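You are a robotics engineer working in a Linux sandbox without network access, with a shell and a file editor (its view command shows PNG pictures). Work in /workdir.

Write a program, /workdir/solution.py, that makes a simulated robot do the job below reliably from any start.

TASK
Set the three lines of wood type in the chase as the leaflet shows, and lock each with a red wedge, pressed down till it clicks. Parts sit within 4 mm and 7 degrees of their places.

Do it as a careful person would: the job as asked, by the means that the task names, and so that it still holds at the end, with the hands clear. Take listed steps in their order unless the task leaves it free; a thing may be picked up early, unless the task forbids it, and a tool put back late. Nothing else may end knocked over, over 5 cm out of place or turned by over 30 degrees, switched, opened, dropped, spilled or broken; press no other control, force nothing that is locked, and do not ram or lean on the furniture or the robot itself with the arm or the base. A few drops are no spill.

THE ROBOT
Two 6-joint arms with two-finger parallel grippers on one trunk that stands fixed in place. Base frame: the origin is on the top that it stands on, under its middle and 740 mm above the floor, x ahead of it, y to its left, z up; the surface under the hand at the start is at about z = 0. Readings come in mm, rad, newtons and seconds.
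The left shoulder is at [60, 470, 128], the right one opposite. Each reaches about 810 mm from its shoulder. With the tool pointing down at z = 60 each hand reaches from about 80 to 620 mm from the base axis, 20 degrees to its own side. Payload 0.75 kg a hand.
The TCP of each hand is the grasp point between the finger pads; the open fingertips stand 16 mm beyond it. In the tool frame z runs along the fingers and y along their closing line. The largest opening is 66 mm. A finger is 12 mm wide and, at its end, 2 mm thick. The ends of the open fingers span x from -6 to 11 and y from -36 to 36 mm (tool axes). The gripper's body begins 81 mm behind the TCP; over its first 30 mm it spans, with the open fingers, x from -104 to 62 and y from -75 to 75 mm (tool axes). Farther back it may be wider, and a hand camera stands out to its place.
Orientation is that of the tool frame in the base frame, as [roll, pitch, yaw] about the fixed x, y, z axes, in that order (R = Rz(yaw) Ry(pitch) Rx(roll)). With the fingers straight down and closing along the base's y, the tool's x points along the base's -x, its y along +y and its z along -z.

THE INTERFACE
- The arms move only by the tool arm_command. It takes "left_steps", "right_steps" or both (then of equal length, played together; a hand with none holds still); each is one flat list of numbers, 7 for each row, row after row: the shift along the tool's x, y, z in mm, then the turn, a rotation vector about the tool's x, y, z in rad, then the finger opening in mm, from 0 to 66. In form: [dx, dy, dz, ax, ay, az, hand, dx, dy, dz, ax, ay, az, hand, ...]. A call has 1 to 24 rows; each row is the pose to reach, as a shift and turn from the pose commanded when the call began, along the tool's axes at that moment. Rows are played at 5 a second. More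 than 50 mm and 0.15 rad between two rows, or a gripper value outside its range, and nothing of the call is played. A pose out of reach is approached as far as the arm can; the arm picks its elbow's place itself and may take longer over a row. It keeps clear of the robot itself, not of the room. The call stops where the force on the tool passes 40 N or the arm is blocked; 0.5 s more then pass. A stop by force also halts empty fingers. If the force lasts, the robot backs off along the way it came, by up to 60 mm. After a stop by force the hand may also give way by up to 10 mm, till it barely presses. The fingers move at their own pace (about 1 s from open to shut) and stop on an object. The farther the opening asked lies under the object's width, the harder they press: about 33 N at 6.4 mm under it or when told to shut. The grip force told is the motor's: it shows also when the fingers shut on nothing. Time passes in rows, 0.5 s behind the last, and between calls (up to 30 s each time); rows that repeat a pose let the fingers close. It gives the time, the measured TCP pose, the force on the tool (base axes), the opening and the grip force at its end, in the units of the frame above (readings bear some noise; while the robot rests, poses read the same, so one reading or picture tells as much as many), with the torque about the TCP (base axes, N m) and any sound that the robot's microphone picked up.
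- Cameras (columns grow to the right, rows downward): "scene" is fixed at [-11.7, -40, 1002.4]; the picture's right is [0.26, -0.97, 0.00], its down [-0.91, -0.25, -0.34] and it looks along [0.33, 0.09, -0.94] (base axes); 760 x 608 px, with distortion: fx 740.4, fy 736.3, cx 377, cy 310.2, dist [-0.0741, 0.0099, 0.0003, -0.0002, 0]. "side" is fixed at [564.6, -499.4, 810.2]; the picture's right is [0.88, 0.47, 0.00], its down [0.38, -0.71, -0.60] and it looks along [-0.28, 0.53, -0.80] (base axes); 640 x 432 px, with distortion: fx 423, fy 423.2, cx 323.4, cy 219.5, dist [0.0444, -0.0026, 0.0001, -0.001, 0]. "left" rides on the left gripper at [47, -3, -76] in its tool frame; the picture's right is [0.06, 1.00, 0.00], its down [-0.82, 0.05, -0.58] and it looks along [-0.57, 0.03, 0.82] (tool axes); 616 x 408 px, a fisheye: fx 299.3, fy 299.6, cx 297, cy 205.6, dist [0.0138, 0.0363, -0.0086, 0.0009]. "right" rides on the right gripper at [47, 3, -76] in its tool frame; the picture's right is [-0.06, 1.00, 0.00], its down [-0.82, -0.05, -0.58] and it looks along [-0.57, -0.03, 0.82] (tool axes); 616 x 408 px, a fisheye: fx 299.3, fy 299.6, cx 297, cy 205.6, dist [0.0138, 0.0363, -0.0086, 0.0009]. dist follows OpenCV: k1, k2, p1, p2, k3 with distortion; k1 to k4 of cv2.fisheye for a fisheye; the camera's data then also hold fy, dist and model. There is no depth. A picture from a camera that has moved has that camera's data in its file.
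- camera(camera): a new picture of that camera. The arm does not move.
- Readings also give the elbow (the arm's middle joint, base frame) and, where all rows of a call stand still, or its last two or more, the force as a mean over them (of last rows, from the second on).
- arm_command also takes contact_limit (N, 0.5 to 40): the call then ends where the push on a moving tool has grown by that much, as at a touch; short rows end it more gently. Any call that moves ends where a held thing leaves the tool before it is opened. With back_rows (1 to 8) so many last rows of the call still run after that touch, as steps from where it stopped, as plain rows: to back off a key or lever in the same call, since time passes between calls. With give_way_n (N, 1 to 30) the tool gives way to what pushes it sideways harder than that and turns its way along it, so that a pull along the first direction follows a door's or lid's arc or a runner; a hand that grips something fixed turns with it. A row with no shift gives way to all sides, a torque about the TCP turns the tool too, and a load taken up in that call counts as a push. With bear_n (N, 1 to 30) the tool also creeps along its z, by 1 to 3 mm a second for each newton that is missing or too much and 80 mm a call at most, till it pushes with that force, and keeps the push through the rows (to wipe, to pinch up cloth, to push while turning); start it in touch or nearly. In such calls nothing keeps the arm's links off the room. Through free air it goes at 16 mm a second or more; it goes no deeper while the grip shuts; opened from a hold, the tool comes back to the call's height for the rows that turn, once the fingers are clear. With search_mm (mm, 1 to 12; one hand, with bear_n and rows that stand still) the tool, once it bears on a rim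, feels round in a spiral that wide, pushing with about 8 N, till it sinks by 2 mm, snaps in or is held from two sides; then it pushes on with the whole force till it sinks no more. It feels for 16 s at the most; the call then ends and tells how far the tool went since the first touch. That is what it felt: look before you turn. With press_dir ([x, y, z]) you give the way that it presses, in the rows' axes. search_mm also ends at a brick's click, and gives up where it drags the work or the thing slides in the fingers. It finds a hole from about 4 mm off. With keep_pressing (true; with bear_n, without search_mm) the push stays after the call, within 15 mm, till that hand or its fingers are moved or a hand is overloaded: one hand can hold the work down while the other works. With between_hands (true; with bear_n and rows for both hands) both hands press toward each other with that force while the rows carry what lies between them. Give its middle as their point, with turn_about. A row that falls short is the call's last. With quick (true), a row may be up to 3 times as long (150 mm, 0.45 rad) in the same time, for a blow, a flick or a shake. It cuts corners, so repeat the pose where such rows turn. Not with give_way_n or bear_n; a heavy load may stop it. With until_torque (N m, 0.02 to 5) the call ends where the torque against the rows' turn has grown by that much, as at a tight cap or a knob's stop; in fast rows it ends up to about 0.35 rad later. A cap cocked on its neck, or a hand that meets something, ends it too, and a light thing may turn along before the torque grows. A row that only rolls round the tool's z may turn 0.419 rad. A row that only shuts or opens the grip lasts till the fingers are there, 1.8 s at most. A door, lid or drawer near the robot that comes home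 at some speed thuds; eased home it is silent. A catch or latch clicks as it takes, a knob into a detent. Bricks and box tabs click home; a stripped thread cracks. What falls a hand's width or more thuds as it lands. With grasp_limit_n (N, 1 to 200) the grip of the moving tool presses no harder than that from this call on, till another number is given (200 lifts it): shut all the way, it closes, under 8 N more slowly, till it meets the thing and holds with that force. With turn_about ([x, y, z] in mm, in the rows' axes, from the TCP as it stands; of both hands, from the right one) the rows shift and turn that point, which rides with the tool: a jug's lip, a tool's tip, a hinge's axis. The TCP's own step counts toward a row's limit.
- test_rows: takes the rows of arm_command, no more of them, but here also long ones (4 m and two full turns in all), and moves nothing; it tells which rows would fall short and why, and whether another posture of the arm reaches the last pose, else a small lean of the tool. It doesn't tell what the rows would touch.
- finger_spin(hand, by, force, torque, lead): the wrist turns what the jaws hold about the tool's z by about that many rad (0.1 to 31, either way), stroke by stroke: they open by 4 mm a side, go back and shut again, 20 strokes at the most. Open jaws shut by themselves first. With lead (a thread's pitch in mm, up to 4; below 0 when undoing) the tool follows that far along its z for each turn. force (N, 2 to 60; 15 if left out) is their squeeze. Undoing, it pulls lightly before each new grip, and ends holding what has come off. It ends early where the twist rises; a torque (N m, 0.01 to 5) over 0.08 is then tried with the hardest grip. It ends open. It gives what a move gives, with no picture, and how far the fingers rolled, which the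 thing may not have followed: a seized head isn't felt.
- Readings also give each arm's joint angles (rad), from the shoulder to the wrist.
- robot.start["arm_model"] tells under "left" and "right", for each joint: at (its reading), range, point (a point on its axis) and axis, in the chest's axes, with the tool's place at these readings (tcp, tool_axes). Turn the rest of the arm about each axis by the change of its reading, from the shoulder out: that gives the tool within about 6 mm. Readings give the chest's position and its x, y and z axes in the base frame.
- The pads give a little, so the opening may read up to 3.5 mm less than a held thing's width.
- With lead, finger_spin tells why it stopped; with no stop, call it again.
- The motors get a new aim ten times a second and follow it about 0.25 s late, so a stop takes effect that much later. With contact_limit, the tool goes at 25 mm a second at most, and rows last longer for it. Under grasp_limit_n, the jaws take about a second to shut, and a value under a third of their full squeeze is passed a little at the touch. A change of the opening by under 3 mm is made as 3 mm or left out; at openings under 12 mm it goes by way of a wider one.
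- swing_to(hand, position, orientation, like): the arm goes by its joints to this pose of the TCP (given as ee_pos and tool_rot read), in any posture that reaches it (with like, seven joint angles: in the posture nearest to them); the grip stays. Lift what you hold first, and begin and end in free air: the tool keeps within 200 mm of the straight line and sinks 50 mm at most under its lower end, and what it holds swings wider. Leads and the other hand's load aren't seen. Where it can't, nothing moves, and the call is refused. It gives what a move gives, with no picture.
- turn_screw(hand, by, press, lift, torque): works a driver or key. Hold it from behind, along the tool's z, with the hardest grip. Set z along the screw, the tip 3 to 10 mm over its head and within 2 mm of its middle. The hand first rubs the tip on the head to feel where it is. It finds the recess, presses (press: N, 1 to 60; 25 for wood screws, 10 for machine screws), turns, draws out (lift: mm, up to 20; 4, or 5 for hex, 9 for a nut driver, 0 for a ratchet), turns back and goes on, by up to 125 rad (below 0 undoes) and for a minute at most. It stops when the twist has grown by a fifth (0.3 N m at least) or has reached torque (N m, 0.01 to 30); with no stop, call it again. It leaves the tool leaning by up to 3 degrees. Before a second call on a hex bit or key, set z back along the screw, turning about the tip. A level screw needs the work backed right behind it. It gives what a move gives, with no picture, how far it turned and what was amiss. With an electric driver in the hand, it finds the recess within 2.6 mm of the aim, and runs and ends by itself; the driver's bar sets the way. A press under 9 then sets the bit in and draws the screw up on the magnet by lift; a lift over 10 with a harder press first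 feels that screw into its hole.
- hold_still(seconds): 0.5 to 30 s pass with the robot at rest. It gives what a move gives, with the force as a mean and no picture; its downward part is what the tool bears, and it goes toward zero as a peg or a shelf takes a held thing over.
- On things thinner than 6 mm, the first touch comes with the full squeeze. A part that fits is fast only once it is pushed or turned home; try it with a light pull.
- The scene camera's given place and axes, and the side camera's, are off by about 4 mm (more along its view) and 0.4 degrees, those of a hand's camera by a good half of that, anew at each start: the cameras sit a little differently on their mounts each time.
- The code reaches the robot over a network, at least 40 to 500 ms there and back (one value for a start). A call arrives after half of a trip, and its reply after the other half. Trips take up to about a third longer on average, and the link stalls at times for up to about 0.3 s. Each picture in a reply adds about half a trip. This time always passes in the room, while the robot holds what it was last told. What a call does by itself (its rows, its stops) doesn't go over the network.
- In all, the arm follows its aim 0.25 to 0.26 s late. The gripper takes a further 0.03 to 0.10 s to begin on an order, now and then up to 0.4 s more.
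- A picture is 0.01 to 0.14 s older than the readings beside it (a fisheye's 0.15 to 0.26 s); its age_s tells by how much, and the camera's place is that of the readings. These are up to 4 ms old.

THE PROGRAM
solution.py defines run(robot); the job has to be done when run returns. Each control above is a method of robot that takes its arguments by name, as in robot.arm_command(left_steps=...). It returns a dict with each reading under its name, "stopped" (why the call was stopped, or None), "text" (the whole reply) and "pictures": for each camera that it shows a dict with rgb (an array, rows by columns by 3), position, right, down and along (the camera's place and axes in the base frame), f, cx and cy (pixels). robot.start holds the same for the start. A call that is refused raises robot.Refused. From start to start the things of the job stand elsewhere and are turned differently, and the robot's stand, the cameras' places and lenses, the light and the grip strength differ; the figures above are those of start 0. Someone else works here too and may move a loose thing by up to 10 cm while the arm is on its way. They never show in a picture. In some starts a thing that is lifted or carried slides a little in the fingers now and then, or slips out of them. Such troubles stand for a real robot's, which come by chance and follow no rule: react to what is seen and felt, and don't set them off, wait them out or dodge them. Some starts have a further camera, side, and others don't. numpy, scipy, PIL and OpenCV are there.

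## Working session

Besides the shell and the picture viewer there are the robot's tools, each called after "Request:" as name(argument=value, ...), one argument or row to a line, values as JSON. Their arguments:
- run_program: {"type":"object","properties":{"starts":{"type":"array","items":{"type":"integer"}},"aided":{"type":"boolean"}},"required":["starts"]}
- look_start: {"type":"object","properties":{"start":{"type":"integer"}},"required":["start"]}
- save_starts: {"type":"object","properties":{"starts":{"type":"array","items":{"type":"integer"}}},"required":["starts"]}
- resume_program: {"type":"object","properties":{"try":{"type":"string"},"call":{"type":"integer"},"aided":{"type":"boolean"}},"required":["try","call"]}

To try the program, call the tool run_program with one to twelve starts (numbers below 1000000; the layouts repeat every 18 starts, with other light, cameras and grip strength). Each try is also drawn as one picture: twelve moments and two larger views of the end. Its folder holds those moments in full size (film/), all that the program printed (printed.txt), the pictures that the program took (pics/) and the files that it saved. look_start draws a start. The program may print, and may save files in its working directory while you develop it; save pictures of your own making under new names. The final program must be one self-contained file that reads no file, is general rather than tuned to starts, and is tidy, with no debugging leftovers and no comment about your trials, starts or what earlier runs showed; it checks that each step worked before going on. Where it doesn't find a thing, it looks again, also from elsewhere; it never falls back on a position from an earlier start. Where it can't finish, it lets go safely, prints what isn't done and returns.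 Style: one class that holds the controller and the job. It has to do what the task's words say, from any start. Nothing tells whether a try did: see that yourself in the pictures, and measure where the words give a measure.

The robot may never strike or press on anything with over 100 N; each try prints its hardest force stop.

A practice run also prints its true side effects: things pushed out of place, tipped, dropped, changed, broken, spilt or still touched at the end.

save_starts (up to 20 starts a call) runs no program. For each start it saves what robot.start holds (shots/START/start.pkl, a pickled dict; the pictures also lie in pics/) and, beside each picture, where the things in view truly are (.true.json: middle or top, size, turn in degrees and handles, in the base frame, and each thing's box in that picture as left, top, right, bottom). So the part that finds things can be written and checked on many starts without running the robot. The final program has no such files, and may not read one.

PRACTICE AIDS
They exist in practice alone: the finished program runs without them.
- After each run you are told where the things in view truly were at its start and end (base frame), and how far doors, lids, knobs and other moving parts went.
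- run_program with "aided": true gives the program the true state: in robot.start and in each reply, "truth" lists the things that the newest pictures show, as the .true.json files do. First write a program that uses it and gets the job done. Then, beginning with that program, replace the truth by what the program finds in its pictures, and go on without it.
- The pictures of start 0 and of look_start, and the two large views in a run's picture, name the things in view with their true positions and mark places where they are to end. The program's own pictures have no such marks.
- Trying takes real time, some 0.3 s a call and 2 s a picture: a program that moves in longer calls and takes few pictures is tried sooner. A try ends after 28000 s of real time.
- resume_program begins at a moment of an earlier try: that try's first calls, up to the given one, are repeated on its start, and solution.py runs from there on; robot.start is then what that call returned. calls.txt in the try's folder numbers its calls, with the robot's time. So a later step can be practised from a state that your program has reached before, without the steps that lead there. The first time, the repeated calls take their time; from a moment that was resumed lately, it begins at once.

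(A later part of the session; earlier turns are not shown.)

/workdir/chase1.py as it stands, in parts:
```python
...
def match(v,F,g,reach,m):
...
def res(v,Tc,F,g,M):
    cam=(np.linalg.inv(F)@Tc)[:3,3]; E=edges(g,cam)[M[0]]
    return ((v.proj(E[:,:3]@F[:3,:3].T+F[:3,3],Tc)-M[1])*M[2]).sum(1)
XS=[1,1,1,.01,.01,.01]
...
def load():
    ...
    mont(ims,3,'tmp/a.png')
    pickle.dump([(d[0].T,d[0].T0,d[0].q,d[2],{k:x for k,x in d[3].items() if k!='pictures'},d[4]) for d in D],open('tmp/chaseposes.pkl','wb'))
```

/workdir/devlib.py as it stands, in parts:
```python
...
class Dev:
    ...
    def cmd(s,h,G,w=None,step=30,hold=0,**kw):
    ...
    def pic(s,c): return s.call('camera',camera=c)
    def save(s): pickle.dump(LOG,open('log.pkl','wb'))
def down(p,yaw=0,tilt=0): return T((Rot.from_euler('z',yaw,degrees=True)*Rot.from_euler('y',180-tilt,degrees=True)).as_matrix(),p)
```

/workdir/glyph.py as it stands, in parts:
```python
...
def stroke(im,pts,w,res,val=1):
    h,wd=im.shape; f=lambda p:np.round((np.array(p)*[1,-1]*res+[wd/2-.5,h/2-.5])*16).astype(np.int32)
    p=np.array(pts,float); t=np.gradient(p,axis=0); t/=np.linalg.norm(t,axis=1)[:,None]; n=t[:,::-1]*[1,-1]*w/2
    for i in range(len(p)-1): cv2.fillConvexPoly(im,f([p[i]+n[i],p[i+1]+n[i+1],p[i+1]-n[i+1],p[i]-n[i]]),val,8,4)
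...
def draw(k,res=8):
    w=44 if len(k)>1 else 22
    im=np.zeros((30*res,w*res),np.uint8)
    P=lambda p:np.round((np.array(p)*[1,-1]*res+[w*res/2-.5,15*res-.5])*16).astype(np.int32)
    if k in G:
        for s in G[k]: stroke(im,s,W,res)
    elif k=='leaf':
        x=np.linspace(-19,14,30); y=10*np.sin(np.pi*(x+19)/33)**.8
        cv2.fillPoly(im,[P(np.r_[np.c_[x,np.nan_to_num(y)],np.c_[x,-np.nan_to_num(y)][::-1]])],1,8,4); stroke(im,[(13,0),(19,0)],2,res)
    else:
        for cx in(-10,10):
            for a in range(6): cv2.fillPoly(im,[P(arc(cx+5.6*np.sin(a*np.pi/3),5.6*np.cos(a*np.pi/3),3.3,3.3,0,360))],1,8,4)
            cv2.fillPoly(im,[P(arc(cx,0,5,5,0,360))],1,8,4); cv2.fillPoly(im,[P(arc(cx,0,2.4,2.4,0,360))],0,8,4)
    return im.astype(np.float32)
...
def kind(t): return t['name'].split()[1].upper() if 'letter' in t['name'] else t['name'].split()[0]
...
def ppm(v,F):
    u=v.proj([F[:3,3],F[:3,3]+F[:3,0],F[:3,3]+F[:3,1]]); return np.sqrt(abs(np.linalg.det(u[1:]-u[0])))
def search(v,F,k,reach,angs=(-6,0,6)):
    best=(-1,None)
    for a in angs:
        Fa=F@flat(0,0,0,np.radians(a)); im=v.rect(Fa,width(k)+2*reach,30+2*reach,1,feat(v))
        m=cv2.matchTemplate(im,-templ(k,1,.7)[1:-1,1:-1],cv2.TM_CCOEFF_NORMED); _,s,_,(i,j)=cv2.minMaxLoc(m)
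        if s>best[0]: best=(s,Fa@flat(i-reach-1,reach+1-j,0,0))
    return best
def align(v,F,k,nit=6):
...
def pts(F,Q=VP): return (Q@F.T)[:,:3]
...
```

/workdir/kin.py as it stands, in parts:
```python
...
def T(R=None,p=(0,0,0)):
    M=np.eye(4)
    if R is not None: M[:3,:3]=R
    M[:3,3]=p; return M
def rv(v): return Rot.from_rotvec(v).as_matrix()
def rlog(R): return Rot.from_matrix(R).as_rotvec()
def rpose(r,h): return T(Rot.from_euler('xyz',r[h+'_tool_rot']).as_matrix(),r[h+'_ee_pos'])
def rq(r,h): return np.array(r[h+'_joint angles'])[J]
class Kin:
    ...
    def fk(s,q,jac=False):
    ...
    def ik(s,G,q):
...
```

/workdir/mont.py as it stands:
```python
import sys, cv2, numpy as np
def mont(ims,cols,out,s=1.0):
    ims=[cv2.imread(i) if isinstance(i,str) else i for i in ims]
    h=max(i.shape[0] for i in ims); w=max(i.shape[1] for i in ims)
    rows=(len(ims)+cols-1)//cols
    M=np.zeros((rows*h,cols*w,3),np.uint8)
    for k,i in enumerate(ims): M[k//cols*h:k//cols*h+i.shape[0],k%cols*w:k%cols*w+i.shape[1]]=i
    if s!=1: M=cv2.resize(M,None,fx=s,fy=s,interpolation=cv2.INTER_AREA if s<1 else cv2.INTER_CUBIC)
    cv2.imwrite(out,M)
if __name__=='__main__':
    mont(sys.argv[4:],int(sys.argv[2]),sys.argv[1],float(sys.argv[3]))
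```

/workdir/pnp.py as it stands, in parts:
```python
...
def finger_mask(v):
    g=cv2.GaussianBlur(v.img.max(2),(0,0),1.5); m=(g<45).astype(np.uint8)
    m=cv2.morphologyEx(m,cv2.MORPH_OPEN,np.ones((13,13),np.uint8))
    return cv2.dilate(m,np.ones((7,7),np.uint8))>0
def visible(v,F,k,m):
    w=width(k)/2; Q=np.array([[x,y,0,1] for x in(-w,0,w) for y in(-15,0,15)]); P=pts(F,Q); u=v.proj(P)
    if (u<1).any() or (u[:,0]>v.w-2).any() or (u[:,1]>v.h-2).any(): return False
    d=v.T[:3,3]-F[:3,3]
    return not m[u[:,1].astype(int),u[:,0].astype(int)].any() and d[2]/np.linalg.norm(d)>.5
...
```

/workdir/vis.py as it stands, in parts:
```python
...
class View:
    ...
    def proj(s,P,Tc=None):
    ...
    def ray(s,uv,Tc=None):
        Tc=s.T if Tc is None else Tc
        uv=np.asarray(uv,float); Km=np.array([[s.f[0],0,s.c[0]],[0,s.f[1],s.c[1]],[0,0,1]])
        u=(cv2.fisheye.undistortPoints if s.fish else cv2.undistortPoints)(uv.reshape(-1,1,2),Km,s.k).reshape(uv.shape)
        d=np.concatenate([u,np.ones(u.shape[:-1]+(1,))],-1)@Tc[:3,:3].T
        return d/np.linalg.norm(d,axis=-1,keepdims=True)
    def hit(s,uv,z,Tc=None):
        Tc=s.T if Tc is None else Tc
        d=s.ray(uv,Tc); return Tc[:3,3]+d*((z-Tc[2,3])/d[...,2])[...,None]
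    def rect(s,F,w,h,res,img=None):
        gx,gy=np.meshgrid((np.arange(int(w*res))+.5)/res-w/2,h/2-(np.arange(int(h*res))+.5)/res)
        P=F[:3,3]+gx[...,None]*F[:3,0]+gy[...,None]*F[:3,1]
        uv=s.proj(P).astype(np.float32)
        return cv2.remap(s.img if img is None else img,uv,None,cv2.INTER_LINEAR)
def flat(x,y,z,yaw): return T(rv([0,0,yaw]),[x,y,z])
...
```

View /workdir/tmp/a.png

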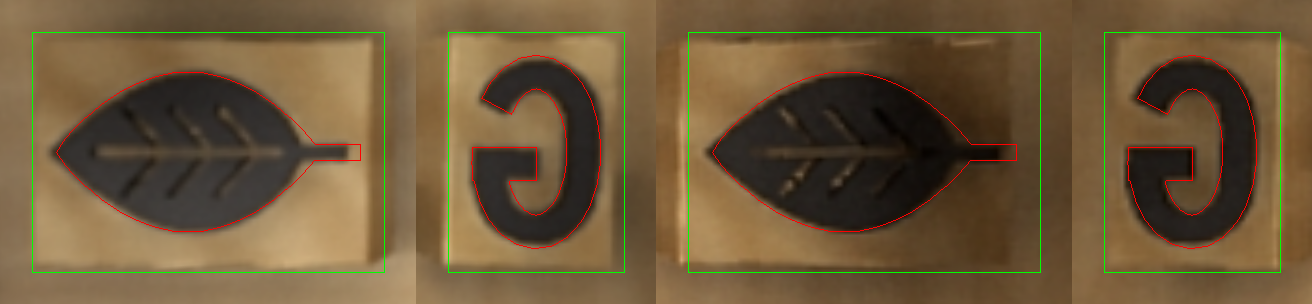

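```bash
cd /workdir; cat > t2.py <<'EOF'
from pnp import *
from mont import mont
import json
ims=[]
for s in range(18):
    S=pickle.load(open(f'shots/{s}/start.pkl','rb')); ch=[t for t in json.load(open(f'shots/{s}/pics/000_scene.true.json'))['things'] if 'chase' in t['name']][0]
    Fi=np.linalg.inv(flat(*ch['centre'][:2],0,np.radians(ch['yaw']))); found=[]
    for c in('scene','side','left','right'):
        v=View(S['pictures'][c]); im=cv2.GaussianBlur(v.img,(0,0),.8); R,G,B=im.transpose(2,0,1)
        m=((R>2.0*G)&(R>50)&(G-B<.13*R)).astype(np.uint8); n,lab,st,ce=cv2.connectedComponentsWithStats(m)
        for i in range(1,n):
            p=v.hit(ce[i],15); sc=ppm(v,flat(*p,0)); a=st[i,4]/sc**2
            if a<250 or a>1600 or p[0]>540 or abs(p[1])>480 or np.abs((Fi@np.r_[p,1])[:2]).max()<88: continue
            found.append((sc,p,v,ce[i],c))
    found.sort(key=lambda f:-f[0]); keep=[]
    for f in found:
        if all(np.linalg.norm(f[1]-k[1])>30 for k in keep): keep.append(f)
    print(s,[(k[4][:2],k[1][:2].round().tolist()) for k in keep])
    for sc,p,v,ce,c in keep[:3]:
        r=int(32*sc); a=cv2.getRectSubPix(v.rgb,(2*r,2*r),tuple(ce)); a=cv2.resize(a[...,::-1],(160,160),interpolation=cv2.INTER_CUBIC)
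        a=(255*(a/255)**.7).astype(np.uint8); cv2.putText(a,str(s),(2,14),0,.5,(255,255,255)); ims.append(a)
mont(ims,9,'tmp/a.png')
EOF
python3 t2.py
```

```text
0 [('le', [429.0, 214.0]), ('le', [382.0, 399.0]), ('ri', [349.0, -79.0])]
1 [('ri', [298.0, -49.0]), ('ri', [279.0, -234.0]), ('le', [432.0, 216.0]), ('ri', [296.0, -0.0]), ('ri', [293.0, 49.0]), ('ri', [297.0, 210.0]), ('si', [-725.0, 292.0])]
2 [('ri', [272.0, -178.0]), ('le', [305.0, 197.0]), ('ri', [262.0, 208.0]), ('le', [460.0, 204.0]), ('ri', [531.0, 52.0]), ('ri', [418.0, 213.0])]
3 [('le', [294.0, 110.0]), ('le', [386.0, 170.0]), ('ri', [447.0, -221.0])]
4 [('le', [421.0, 216.0]), ('le', [364.0, 306.0]), ('le', [250.0, -163.0]), ('ri', [536.0, -96.0]), ('ri', [394.0, 172.0]), ('ri', [337.0, 247.0])]
5 [('le', [397.0, 125.0]), ('sc', [300.0, -180.0]), ('sc', [536.0, 18.0]), ('si', [467.0, 294.0]), ('ri', [502.0, 50.0]), ('ri', [538.0, 100.0])]
6 [('ri', [258.0, -234.0]), ('le', [421.0, 317.0]), ('le', [350.0, 419.0]), ('si', [278.0, -257.0])]
7 [('le', [312.0, 223.0]), ('ri', [329.0, -304.0]), ('si', [413.0, 289.0])]
8 [('ri', [305.0, -202.0]), ('le', [279.0, 332.0]), ('le', [460.0, 246.0]), ('ri', [444.0, 201.0]), ('le', [332.0, -185.0])]
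9 [('ri', [284.0, -170.0]), ('le', [441.0, 202.0]), ('ri', [268.0, 215.0]), ('ri', [535.0, -61.0])]
10 [('le', [397.0, 232.0]), ('le', [315.0, 351.0]), ('ri', [328.0, -225.0])]
11 [('le', [384.0, 153.0]), ('ri', [376.0, -107.0]), ('ri', [298.0, 97.0]), ('ri', [349.0, 95.0]), ('ri', [400.0, 94.0]), ('sc', [432.0, 325.0]), ('ri', [366.0, 198.0]), ('sc', [405.0, -136.0])]
12 [('le', [290.0, 331.0]), ('ri', [268.0, -288.0]), ('le', [468.0, 208.0]), ('si', [292.0, -314.0])]
13 [('le', [269.0, 196.0]), ('le', [313.0, 195.0]), ('ri', [288.0, -164.0]), ('le', [285.0, -127.0]), ('ri', [255.0, 168.0]), ('ri', [301.0, 168.0]), ('ri', [532.0, 110.0])]
14 [('le', [365.0, 180.0]), ('ri', [315.0, -281.0]), ('le', [500.0, 246.0]), ('sc', [527.0, 217.0])]
15 [('ri', [301.0, -212.0]), ('le', [260.0, 196.0]), ('le', [438.0, 221.0]), ('ri', [420.0, 185.0]), ('sc', [537.0, 104.0]), ('le', [328.0, -185.0])]
16 [('le', [440.0, 233.0]), ('ri', [287.0, -334.0]), ('ri', [530.0, -64.0]), ('sc', [288.0, 328.0])]
17 [('le', [283.0, 313.0]), ('ri', [305.0, -317.0]), ('sc', [305.0, -286.0]), ('sc', [447.0, 334.0]), ('ri', [294.0, 271.0]), ('ri', [433.0, 273.0])]
```

View /workdir/tmp/a.png

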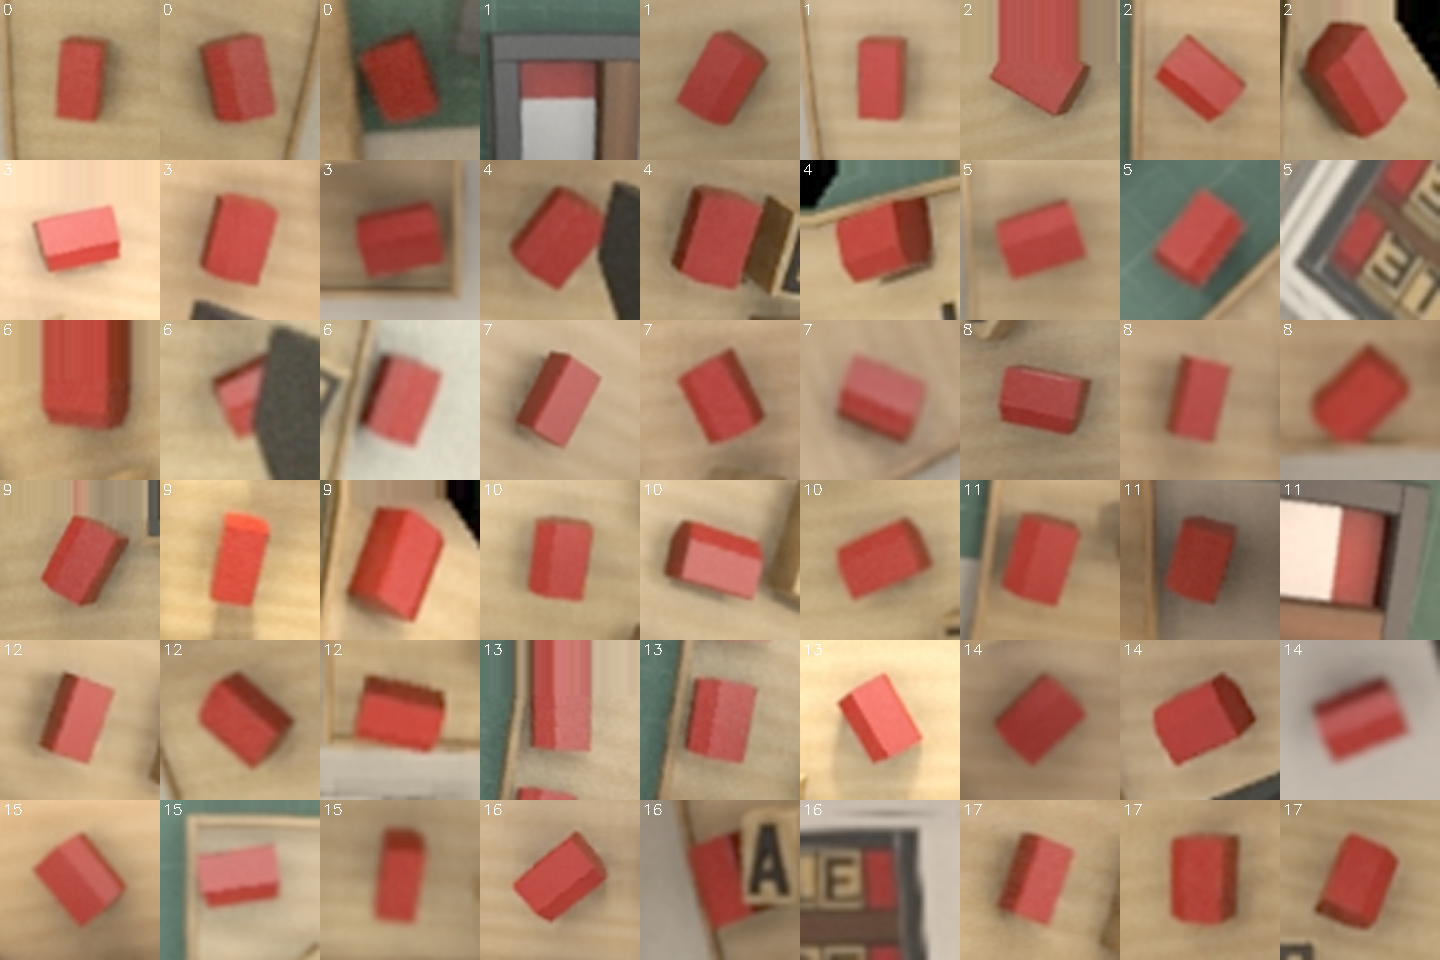

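```bash
cd /workdir; python3 -c "
from vis import *
np.set_printoptions(precision=0,suppress=True)
for s,bl,br,tr in [(0,(297,181),(569,238),(634,46)),(1,(252,224),None,(234,58)),(6,(436,481),(210,451),(159,557)),(14,(2031-1520,391),(1809-1520,527),(1811-1520,607))]:
    v=View(pickle.load(open(f'shots/{s}/start.pkl','rb'))['pictures']['scene'])
    a=v.hit(bl,3); b=v.hit(br,3) if br else a; d=v.ray(tr); print(s,a,b,v.T[:3,3]+d*(b[1]-v.T[1,3])/d[1])
"
cat kin.py devlib.py > solution.py; sed -n '3,200p' vis.py >> solution.py; cat >> solution.py <<'EOF'
import cv2
def run(robot):
    d=Dev(robot)
    d.cmd('left',down([200,430,250])); d.cmd('right',down([200,-430,250]),hold=1); v=View(d.pic('scene')['pictures']['scene']); d.pic('side')
    rng=np.random.default_rng(int(robot.start['left_ee_pos'][0]*10))
    tr=robot.start['truth']; ch=[t for t in tr if 'chase' in t['name']][0]
    Fi=np.linalg.inv(flat(*ch['centre'][:2],0,np.radians(ch['yaw']))); W=[]
    R,G,B=cv2.GaussianBlur(v.img,(0,0),.8).transpose(2,0,1)
    n,lab,st,ce=cv2.connectedComponentsWithStats(((R>2.0*G)&(R>50)&(G-B<.13*R)).astype(np.uint8))
    for i in range(1,n):
        p=v.hit(ce[i],15); a=st[i,4]*(np.linalg.norm(p-v.T[:3,3])/v.f[0])**2
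        if a<250 or a>1600 or p[0]>510 or p[0]<150 or abs(p[1])>450 or np.abs((Fi@np.r_[p,1])[:2]).max()<88: continue
        W.append(p)
    print(W)
    def reach(h,G):
        K=d.K[h]; q=K.ik(G,rq(d.r,h)); return (q>K.rng[:,0]+.1).all() and (q<K.rng[:,1]-.1).all() and q[2]>.35 and np.abs(K.fk(q)-G).max()<.1
    for h,sg in(('right',-1),('left',1)):
        for w in(66,45,30,10):
            d.cmd(h,down([480,sg*330,230]),w=w,hold=5); d.pic(h)
        d.w[h]=66
        for k in range(6):
            d.cmd(h,down([rng.uniform(300,420),sg*rng.uniform(190,330),rng.uniform(110,180)],rng.uniform(-110,110)-sg*30),hold=1); d.pic(h)
        for p in W:
            if p[1]*sg<0: continue
            for yaw in(-100,-30,30,100):
                yaw-=sg*30; u=np.array([np.cos(np.radians(yaw)),np.sin(np.radians(yaw)),0]); o=rng.choice([-30,0,40])
                d.cmd(h,down(np.r_[p[:2],75]-u*o,yaw),hold=1); d.pic(h)
        d.cmd(h,down(np.r_[ch['centre'][:2],130],-sg*50))
        for k in range(14):
            yaw=rng.uniform(-150,150)-sg*50; tilt=0 if k<10 else rng.uniform(-30,30)
            p=np.r_[ch['centre'][:2]+rng.uniform(-40,40,2),rng.uniform(70,120)]
            G=down(p,yaw,tilt)
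            if not reach(h,G): continue
            d.cmd(h,down(p+[0,0,20],-sg*50))
            d.cmd(h,perturb(G,np.r_[rng.normal(size=2)*20,25,rng.normal(size=3)*.06])); d.cmd(h,G,hold=1); d.pic(h)
        d.cmd(h,down(np.r_[ch['centre'][:2],150],-sg*50))
        d.cmd(h,down([250,sg*400,250]))
    d.save()
def perturb(Tc,d): return T(rv(d[3:])@Tc[:3,:3],Tc[:3,3]+d[:3])
EOF
```

```text
0 [509. 229.   3.] [ 523. -193.    3.] [ 695. -193.  235.]
1 [517. 268.   3.] [517. 268.   3.] [693. 268. 242.]
6 [504. 205.   3.] [ 526. -208.    3.] [ 684. -208.  214.]
14 [518. 107.   3.] [ 502. -351.    3.] [ 606. -351.  475.]
```

Request:
run_program(
  starts=[0,3,4,9],
  aided=true,
)

```text
start 0: the program ran to its end; ended at 293 s after 166 calls; force stops 0; side effects: none; picture: runs/005_start0/film.png
truly, at the start (base frame, mm): type chase middle [276.0, 36.0, 7.0], turned 164.0 degrees; letter t block middle [456.0, -178.0, 18.0], turned -80.0 degrees; letter e block middle [414.0, 253.0, 18.0], turned 174.0 degrees; letter a block middle [294.0, -324.0, 18.0], turned 56.0 degrees; letter r block middle [425.0, 329.0, 18.0], turned -155.0 degrees; leaf ornament middle [303.0, 314.0, 18.0], turned 89.0 degrees; flower ornament middle [317.0, -216.0, 18.0], turned -174.0 degrees; letter g block middle [361.0, 224.0, 18.0], turned 120.0 degrees; letter l block middle [510.0, 321.0, 12.0], turned 173.0 degrees; letter u block middle [277.0, -140.0, 18.0], turned 159.0 degrees; letter e block middle [415.0, -250.0, 18.0], turned -5.0 degrees; letter c block middle [434.0, -309.0, 18.0], turned -84.0 degrees; letter r block middle [388.0, -191.0, 18.0], turned -178.0 degrees; letter e block middle [299.0, 203.0, 18.0], turned 171.0 degrees; letter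 a block middle [456.0, 265.0, 18.0], turned 108.0 degrees; letter t block middle [356.0, 265.0, 18.0], turned -89.0 degrees
truly, at the end (base frame, mm): type chase middle [276.0, 36.0, 7.0], turned 164.0 degrees; letter t block middle [456.0, -178.0, 18.0], turned -80.0 degrees; letter e block middle [409.0, 255.0, 18.0], turned 174.0 degrees; letter a block middle [294.0, -324.0, 18.0], turned 56.0 degrees; letter r block middle [421.0, 331.0, 18.0], turned -156.0 degrees; leaf ornament middle [299.0, 317.0, 18.0], turned 89.0 degrees; flower ornament middle [317.0, -216.0, 18.0], turned -174.0 degrees; letter g block middle [356.0, 226.0, 18.0], turned 119.0 degrees; letter l block middle [510.0, 321.0, 12.0], turned 173.0 degrees; letter u block middle [277.0, -140.0, 18.0], turned 159.0 degrees; letter e block middle [415.0, -250.0, 18.0], turned -5.0 degrees; letter c block middle [434.0, -309.0, 18.0], turned -84.0 degrees; letter r block middle [388.0, -191.0, 18.0], turned -178.0 degrees; letter e block middle [294.0, 206.0, 18.0], turned 171.0 degrees; letter a block middle [452.0, 267.0, 18.0], turned 108.0 degrees; letter t block middle [352.0, 268.0, 18.0], turned -89.0 degrees
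[array([438.16601688, 209.77059469,  15.        ]), array([385.38176889, 388.14874872,  15.        ]), array([346.44271676, -80.23106335,  15.        ])]

start 3: the program ran to its end; ended at 174 s after 114 calls; force stops 0; side effects: none; picture: runs/005_start3/film.png
truly, at the start (base frame, mm): type chase middle [393.0, -68.0, 7.0], turned -86.0 degrees; letter t block middle [434.0, -298.0, 18.0], turned -97.0 degrees; letter e block middle [437.0, 279.0, 18.0], turned -90.0 degrees; letter a block middle [410.0, -252.0, 18.0], turned 8.0 degrees; letter r block middle [392.0, 275.0, 18.0], turned 137.0 degrees; leaf ornament middle [288.0, 279.0, 18.0], turned -5.0 degrees; flower ornament middle [289.0, -269.0, 18.0], turned -56.0 degrees; letter g block middle [461.0, 229.0, 18.0], turned 132.0 degrees; letter l block middle [301.0, 229.0, 18.0], turned -119.0 degrees; letter u block middle [307.0, -424.0, 18.0], turned 30.0 degrees; letter e block middle [404.0, -462.0, 12.0], turned 92.0 degrees; letter c block middle [347.0, -354.0, 18.0], turned -83.0 degrees; letter r block middle [425.0, -354.0, 18.0], turned 178.0 degrees; letter e block middle [337.0, 100.0, 18.0], turned -153.0 degrees; letter a block middle [283.0, 172.0, 18.0], turned -82.0 degrees; letter t block middle [455.0, 182.0, 18.0], turned 99.0 degrees
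truly, at the end (base frame, mm): type chase middle [393.0, -68.0, 7.0], turned -86.0 degrees; letter t block middle [434.0, -298.0, 18.0], turned -97.0 degrees; letter e block middle [437.0, 279.0, 18.0], turned -90.0 degrees; letter a block middle [410.0, -252.0, 18.0], turned 8.0 degrees; letter r block middle [392.0, 275.0, 18.0], turned 137.0 degrees; leaf ornament middle [288.0, 279.0, 18.0], turned -5.0 degrees; flower ornament middle [289.0, -269.0, 18.0], turned -56.0 degrees; letter g block middle [461.0, 229.0, 18.0], turned 132.0 degrees; letter l block middle [301.0, 229.0, 18.0], turned -119.0 degrees; letter u block middle [307.0, -424.0, 18.0], turned 30.0 degrees; letter e block middle [404.0, -462.0, 12.0], turned 92.0 degrees; letter c block middle [347.0, -354.0, 18.0], turned -83.0 degrees; letter r block middle [425.0, -354.0, 18.0], turned 178.0 degrees; letter e block middle [337.0, 100.0, 18.0], turned -153.0 degrees; letter a block middle [283.0, 172.0, 18.0], turned -82.0 degrees; letter t block middle [455.0, 182.0, 18.0], turned 99.0 degrees
[array([297.23530602, 122.0012487 ,  15.        ]), array([389.8931083 , 179.81988684,  15.        ]), array([ 461.06744182, -214.4319495 ,   15.        ])]

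start 4: the program ran to its end; ended at 163 s after 106 calls; force stops 0; side effects: none; picture: runs/005_start4/film.png
truly, at the start (base frame, mm): type chase middle [375.0, 20.0, 7.0], turned -81.0 degrees; letter t block middle [253.0, -324.0, 18.0], turned 152.0 degrees; letter e block middle [349.0, 364.0, 18.0], turned -44.0 degrees; letter a block middle [426.0, -333.0, 18.0], turned 151.0 degrees; letter r block middle [399.0, 334.0, 18.0], turned -175.0 degrees; leaf ornament middle [288.0, 379.0, 18.0], turned -5.0 degrees; flower ornament middle [346.0, -257.0, 18.0], turned 6.0 degrees; letter g block middle [506.0, 288.0, 12.0], turned 7.0 degrees; letter l block middle [289.0, 214.0, 18.0], turned 127.0 degrees; letter u block middle [274.0, -262.0, 18.0], turned -136.0 degrees; letter e block middle [422.0, -260.0, 18.0], turned -87.0 degrees; letter c block middle [410.0, -157.0, 18.0], turned -48.0 degrees; letter r block middle [280.0, -136.0, 18.0], turned -89.0 degrees; letter e block middle [313.0, 265.0, 18.0], turned 165.0 degrees; letter a block middle [452.0, 261.0, 18.0], turned 130.0 degrees; letter t block middle [460.0, 357.0, 18.0], turned 1.0 degrees
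truly, at the end (base frame, mm): type chase middle [375.0, 20.0, 7.0], turned -81.0 degrees; letter t block middle [253.0, -324.0, 18.0], turned 152.0 degrees; letter e block middle [349.0, 364.0, 18.0], turned -44.0 degrees; letter a block middle [426.0, -333.0, 18.0], turned 151.0 degrees; letter r block middle [399.0, 334.0, 18.0], turned -175.0 degrees; leaf ornament middle [288.0, 379.0, 18.0], turned -5.0 degrees; flower ornament middle [346.0, -257.0, 18.0], turned 6.0 degrees; letter g block middle [506.0, 288.0, 12.0], turned 7.0 degrees; letter l block middle [289.0, 214.0, 18.0], turned 127.0 degrees; letter u block middle [274.0, -262.0, 18.0], turned -136.0 degrees; letter e block middle [422.0, -260.0, 18.0], turned -87.0 degrees; letter c block middle [410.0, -157.0, 18.0], turned -48.0 degrees; letter r block middle [280.0, -136.0, 18.0], turned -89.0 degrees; letter e block middle [313.0, 265.0, 18.0], turned 165.0 degrees; letter a block middle [452.0, 261.0, 18.0], turned 130.0 degrees; letter t block middle [460.0, 357.0, 18.0], turned 1.0 degrees
[array([ 250.49749601, -176.85648162,   15.        ]), array([425.51256059, 208.4244432 ,  15.        ]), array([370.14598577, 293.00659087,  15.        ])]

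start 9: the program ran to its end; ended at 242 s after 154 calls; force stops 0; side effects: none; picture: runs/005_start9/film.png
truly, at the start (base frame, mm): type chase middle [289.0, 42.0, 7.0], turned -178.0 degrees; letter t block middle [426.0, -193.0, 18.0], turned 47.0 degrees; letter e block middle [437.0, 379.0, 18.0], turned -90.0 degrees; letter a block middle [462.0, -299.0, 18.0], turned -57.0 degrees; letter r block middle [342.0, 397.0, 18.0], turned -148.0 degrees; leaf ornament middle [288.0, 379.0, 18.0], turned -5.0 degrees; flower ornament middle [304.0, -320.0, 18.0], turned -100.0 degrees; letter g block middle [431.0, 325.0, 18.0], turned -92.0 degrees; letter l block middle [281.0, 265.0, 18.0], turned -90.0 degrees; letter u block middle [433.0, -139.0, 18.0], turned -93.0 degrees; letter e block middle [278.0, -143.0, 18.0], turned -95.0 degrees; letter c block middle [296.0, -250.0, 18.0], turned -173.0 degrees; letter r block middle [378.0, -188.0, 18.0], turned 75.0 degrees; letter e block middle [338.0, 221.0, 18.0], turned 47.0 degrees; letter a block middle [431.0, 267.0, 18.0], turned -99.0 degrees; letter t block middle [310.0, 317.0, 18.0], turned 25.0 degrees
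truly, at the end (base frame, mm): type chase middle [289.0, 42.0, 7.0], turned -178.0 degrees; letter t block middle [426.0, -193.0, 18.0], turned 47.0 degrees; letter e block middle [437.0, 379.0, 18.0], turned -90.0 degrees; letter a block middle [462.0, -299.0, 18.0], turned -57.0 degrees; letter r block middle [342.0, 397.0, 18.0], turned -148.0 degrees; leaf ornament middle [288.0, 379.0, 18.0], turned -5.0 degrees; flower ornament middle [304.0, -320.0, 18.0], turned -100.0 degrees; letter g block middle [431.0, 325.0, 18.0], turned -92.0 degrees; letter l block middle [281.0, 265.0, 18.0], turned -90.0 degrees; letter u block middle [433.0, -139.0, 18.0], turned -93.0 degrees; letter e block middle [278.0, -143.0, 18.0], turned -95.0 degrees; letter c block middle [296.0, -250.0, 18.0], turned -173.0 degrees; letter r block middle [378.0, -188.0, 18.0], turned 75.0 degrees; letter e block middle [338.0, 221.0, 18.0], turned 47.0 degrees; letter a block middle [431.0, 267.0, 18.0], turned -99.0 degrees; letter t block middle [310.0, 317.0, 18.0], turned 25.0 degrees
[array([433.88329707, 202.0669778 ,  15.        ]), array([262.21199965, 187.65310377,  15.        ]), array([ 292.5324118 , -190.29126119,   15.        ])]
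```

```bash
cd /workdir; python3 - <<'EOF'
import re
s=open('glyph.py').read()
s=s.replace("x=np.linspace(-19,14,30); y=10*np.sin(np.pi*(x+19)/33)**.8","u=np.linspace(0,1,40); x=-19.3+33*u; y=10.2*np.sin(np.pi*u**1.15)**.72")
s=s.replace("stroke(im,[(13,0),(19,0)],2,res)","stroke(im,[(13,0),(19,0)],2,res); stroke(im,[(-13.5,0),(10.5,0)],1,res,0)")
open('glyph.py','w').write(s)
EOF
cat > ident.py <<'EOF'
from chase1 import *
g=np.array([49.22,15.67,74.44,3.95,2.02,3.09,-58.83,13.8,76.56,86.42,11.51,15.6])
np.set_printoptions(precision=1,suppress=True,linewidth=200)
def blocks_obs(v,tr,reach,m):
    obs=[]
    for t in tr:
        if 'chase' in t['name']: continue
        k=kind(t); F=flat(*t['centre'][:2],t['foot_top_z'][1]-.75,np.radians(t['yaw']))
        if not visible(v,F,k,m): continue
        s,F1=search(v,F,k,reach)
        if s<.6: continue
        s,F1=align(v,F1,k)
        if s>.8: obs.append((k,F,v.proj(pts(F1)),s,F1))
    return obs
OUT={}
for run in ['004_start1','004_start2','005_start0','005_start3','005_start4','005_start9']:
    L=pickle.load(open(f'runs/{run}/log.pkl','rb')); S=L[0][2]
    for h in('right','left'):
        K=Kin(S,h); Es=[]; rows=[]; hist=[rq(S,h)]; sgn=np.zeros(6); qref=rq(S,h)
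        for idx,(n,k,r,c) in enumerate(L):
            if n=='arm_command':
                q=rq(r,h); sgn=np.clip(sgn+(q-qref)/.005,-1,1); qref=q; qc=K.ik(c[h],q)
            if n!='camera' or k['camera']!=h: continue
            v=View(r['pictures'][h]); tr=r['truth']; R=rpose(c,h); m=finger_mask(v)
            if not tr: continue
            ch=[t for t in tr if 'chase' in t['name']][0]; Fc=flat(*ch['centre'][:2],0,np.radians(ch['yaw']))
            near=np.abs(R[:2,3]-Fc[:2,3]).max()<65
            e0=np.median(Es,0) if Es else np.zeros(6)
            cam=lambda e:perturb(R,e)@np.linalg.inv(R)@v.T0
            e=e0.copy(); ok=True
            for rb,rc in((24 if not Es else 14,22),(5,12),(3,6),(3,4)):
                v.T=cam(e); obs=blocks_obs(v,tr,rb,m); M=match(v,Fc,g,rc,m) if near else None
                if not near and len(obs)<3: ok=False; break
                def f(e):
                    Tc=cam(e); o=[(v.proj(pts(b[1]),Tc)-b[2]).ravel()/(1+ppm(v,b[1])*.5) for b in obs]
                    if near: o.append(res(v,Tc,Fc,g,M)/.6)
                    return np.concatenate(o+[(e-e0)/[20,20,20,.1,.1,.1]])
                s=least_squares(f,e,loss='cauchy',f_scale=rc/4,x_scale=XS); e=s.x
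            if not ok or np.median(abs(s.fun))>.6: continue
            Es.append(e); rows.append(dict(idx=idx,q=K.ik(R,rq(c,h)),R=R,e=e,H=s.jac.T@s.jac,near=near,sgn=sgn.copy(),qc=qc,Fc=Fc,mount=np.linalg.inv(R)@v.T0,Tc=cam(e),nb=len(obs)))
        OUT[run,h]=(S['arm_model'],S['chest position'],rows); print(run,h,len(rows),sum(r['near'] for r in rows),np.median(Es,0)*[1,1,1,57,57,57],np.std(Es,0)*[1,1,1,57,57,57])
    if run=='005_start0':
        for i,(n,k,r,c) in enumerate(L):
            if r.get('truth') and n=='arm_command':
                p=[t['centre'] for t in r['truth'] if 'leaf' in t['name']][0]
                if i>3 and p!=p0: print(i,p,r['left_ee_pos'],r['left_ft_force'])
                p0=p
pickle.dump(OUT,open('tmp/ident.pkl','wb'))
EOF
time python3 ident.py 2>&1 | grep -v Warn
```

```text
004_start1 right 14 7 [ 4.9 11.1 -1.9 -0.8 -4.6  0.3] [1.5 4.  1.6 0.7 0.4 0.7]
004_start1 left 14 6 [-0.3 -2.6 -0.6 -1.5 -0.8 -2.1] [1.1 1.3 2.5 0.8 0.4 0.2]
004_start2 right 14 6 [-2.4 -1.   0.  -1.1 -2.1 -3.7] [3.8 1.9 0.9 0.4 0.6 0.5]
004_start2 left 16 8 [ 0.8  4.3  0.4  0.   0.4 -2. ] [2.8 3.6 1.9 0.3 0.5 0.1]
005_start0 right 17 11 [-0.5 -1.4 -2.8 -0.3  0.1 -0.7] [1.6 1.1 1.9 0.2 0.5 0.1]
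005_start0 left 8 0 [-2.1 -6.   1.6 -1.1 -2.4  1.3] [1.4 1.8 0.9 0.6 0.1 0.1]
139 [299.0, 317.0, 18.0] [539.0, 196.7, 42.5] [-12.7, 6.7, 1.7]
005_start3 right 16 10 [-1.   1.1 -0.4 -1.9 -1.7  3.2] [1.7 1.7 1.4 0.4 0.4 0.2]
005_start3 left 15 0 [-1.7 -0.3  4.3 -0.7  1.4 -0.2] [1.3 1.2 1.8 0.3 0.6 0.4]
005_start4 right 8 2 [-2.2  5.6  4.1  2.6  0.1 -3.6] [1.6 2.4 0.6 0.6 0.6 0.2]
005_start4 left 10 0 [ 0.7 -3.9  0.3 -1.5  0.2 -0.3] [2.6 1.1 0.6 0.5 0.5 0.3]
005_start9 right 11 0 [ 4.  -5.5  1.8 -1.9  0.3  3. ] [1.6 1.1 0.5 0.3 0.4 0.1]
005_start9 left 12 0 [ 0.6  4.1 -1.9  0.3  1.7  2.3] [2.1 2.6 0.8 0.4 0.6 0.3]
real	0m19.445s
user	0m36.358s
sys	0m0.298s
```

```bash
cd /workdir; python3 - <<'EOF'
from vis import *
np.set_printoptions(precision=2,suppress=True,linewidth=200)
for run in ['005_start0','005_start4','005_start9']:
    L=pickle.load(open(f'runs/{run}/log.pkl','rb')); prev={'left':0,'right':0}; nn=0
    for i,(n,k,r,c) in enumerate(L):
        if n!='arm_command': continue
        h='left' if 'left_steps' in k else 'right'
        P=rpose(r,h); e=np.linalg.norm(P[:3,3]-c[h][:3,3]); a=np.linalg.norm(rlog(P[:3,:3].T@c[h][:3,:3]))
        bad=e>25 or a>.1
        if bad and not prev[h]:
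            print(run,i,h,'cmd',c[h][:3,3],'read',P[:3,3],'ang',round(a,2),'q',rq(r,h),r['stopped'],[l for l in r['text'].split('\n') if not l.startswith(('left_','right_','chest','time'))])
        prev[h]=bad
EOF
```

```text
005_start0 112 left cmd [385.38 388.15  75.  ] read [413.6 300.   69.9] ang 1.4 q [0.45 0.23 1.81 0.01 1.11 3.06] None ['left hand out of reach, approached as far as the arm can: row 11 (row 11: joint 6 at its end (1 is at the shoulder); short by 8.0 mm and 0.14 rad)', "left joints allow a turn about the tool's z of: [6.109, 0.0]"]
005_start4 42 right cmd [375.  20. 150.] read [372.3   5.5 145.8] ang 0.16 q [ 0.99  0.98  0.25  0.01  1.89 -0.04] None ['right hand out of reach, approached as far as the arm can: row 8 (row 8: the arm is stretched; short by 5.0 mm and 0.087 rad)', "right joints allow a turn about the tool's z of: [2.967, -2.967]"]
005_start4 72 left cmd [370.15 293.01  75.  ] read [394.2 225.5  68.7] ang 1.57 q [0.62 0.3  1.71 0.02 1.15 3.06] None ['left hand out of reach, approached as far as the arm can: row 10 (row 10: joint 6 at its end (1 is at the shoulder); short by 6.0 mm and 0.175 rad)', "left joints allow a turn about the tool's z of: [6.109, 0.0]"]
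005_start9 25 right cmd [ 292.53 -190.29   75.  ] read [ 308.9 -199.9  118.6] ang 1.18 q [ 0.83  0.07  1.85 -0.    1.19 -3.05] None ['right hand out of reach, approached as far as the arm can: row 13 (row 13: joint 6 at its end (1 is at the shoulder); short by 2.0 mm and 0.07 rad)', "right joints allow a turn about the tool's z of: [6.109, 0.0]"]
005_start9 92 left cmd [262.21 187.65  75.  ] read [366.6 197.9  65.8] ang 1.68 q [0.72 0.29 1.73 0.   1.13 3.06] None ['left hand out of reach, approached as far as the arm can: row 9 (row 9: joint 6 at its end (1 is at the shoulder); short by 9.0 mm and 0.14 rad)', "left joints allow a turn about the tool's z of: [6.109, 0.0]", 'hardest press of base, trunk or arm so far: 44 N', 'stops so far: 2']
```

```bash
cd /workdir
cat > t3.py <<'EOF'
from pnp import *
from mont import mont
O=pickle.load(open('tmp/ident.pkl','rb')); ims=[]
WS={'005_start0':[(438,210),(385,390),(346,-80)],'005_start3':[(297,118),(390,176),(458,-216)],'005_start4':[(250,-172),(425,212)]}
for run,W in WS.items():
    L=pickle.load(open(f'runs/{run}/log.pkl','rb'))
    for w in W:
        row=[]
        for i,(n,k,r,c) in enumerate(L):
            if n!='camera' or k['camera'] not in('left','right'): continue
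            h=k['camera']; R=rpose(c,h)
            if np.hypot(*(R[:2,3]-w))>48 or R[2,3]>95: continue
            v=View(r['pictures'][h]); rows=O[run,h][2]; e=np.median([x['e'] for x in rows],0)
            v.T=perturb(R,e)@np.linalg.inv(R)@v.T0
            z=np.r_[w,16]-v.T[:3,3]; z/=np.linalg.norm(z); x=np.cross(z,[0,0,1]); x/=np.linalg.norm(x)
            im=v.rect(T(np.c_[x,np.cross(x,z),-z],np.r_[w,16]),56,56,4)[...,::-1]; im=(255*(im/255)**.6).astype(np.uint8).copy()
            cv2.putText(im,'az%d el%d'%(np.degrees(np.arctan2(z[1],z[0])),np.degrees(np.arcsin(-z[2]))),(2,14),0,.5,(255,255,255)); row.append(im)
        ims+=(row+[np.zeros((224,224,3),np.uint8)]*4)[:4]
mont(ims,8,'tmp/a.png')
EOF
python3 t3.py
```

```text
(no output)
```

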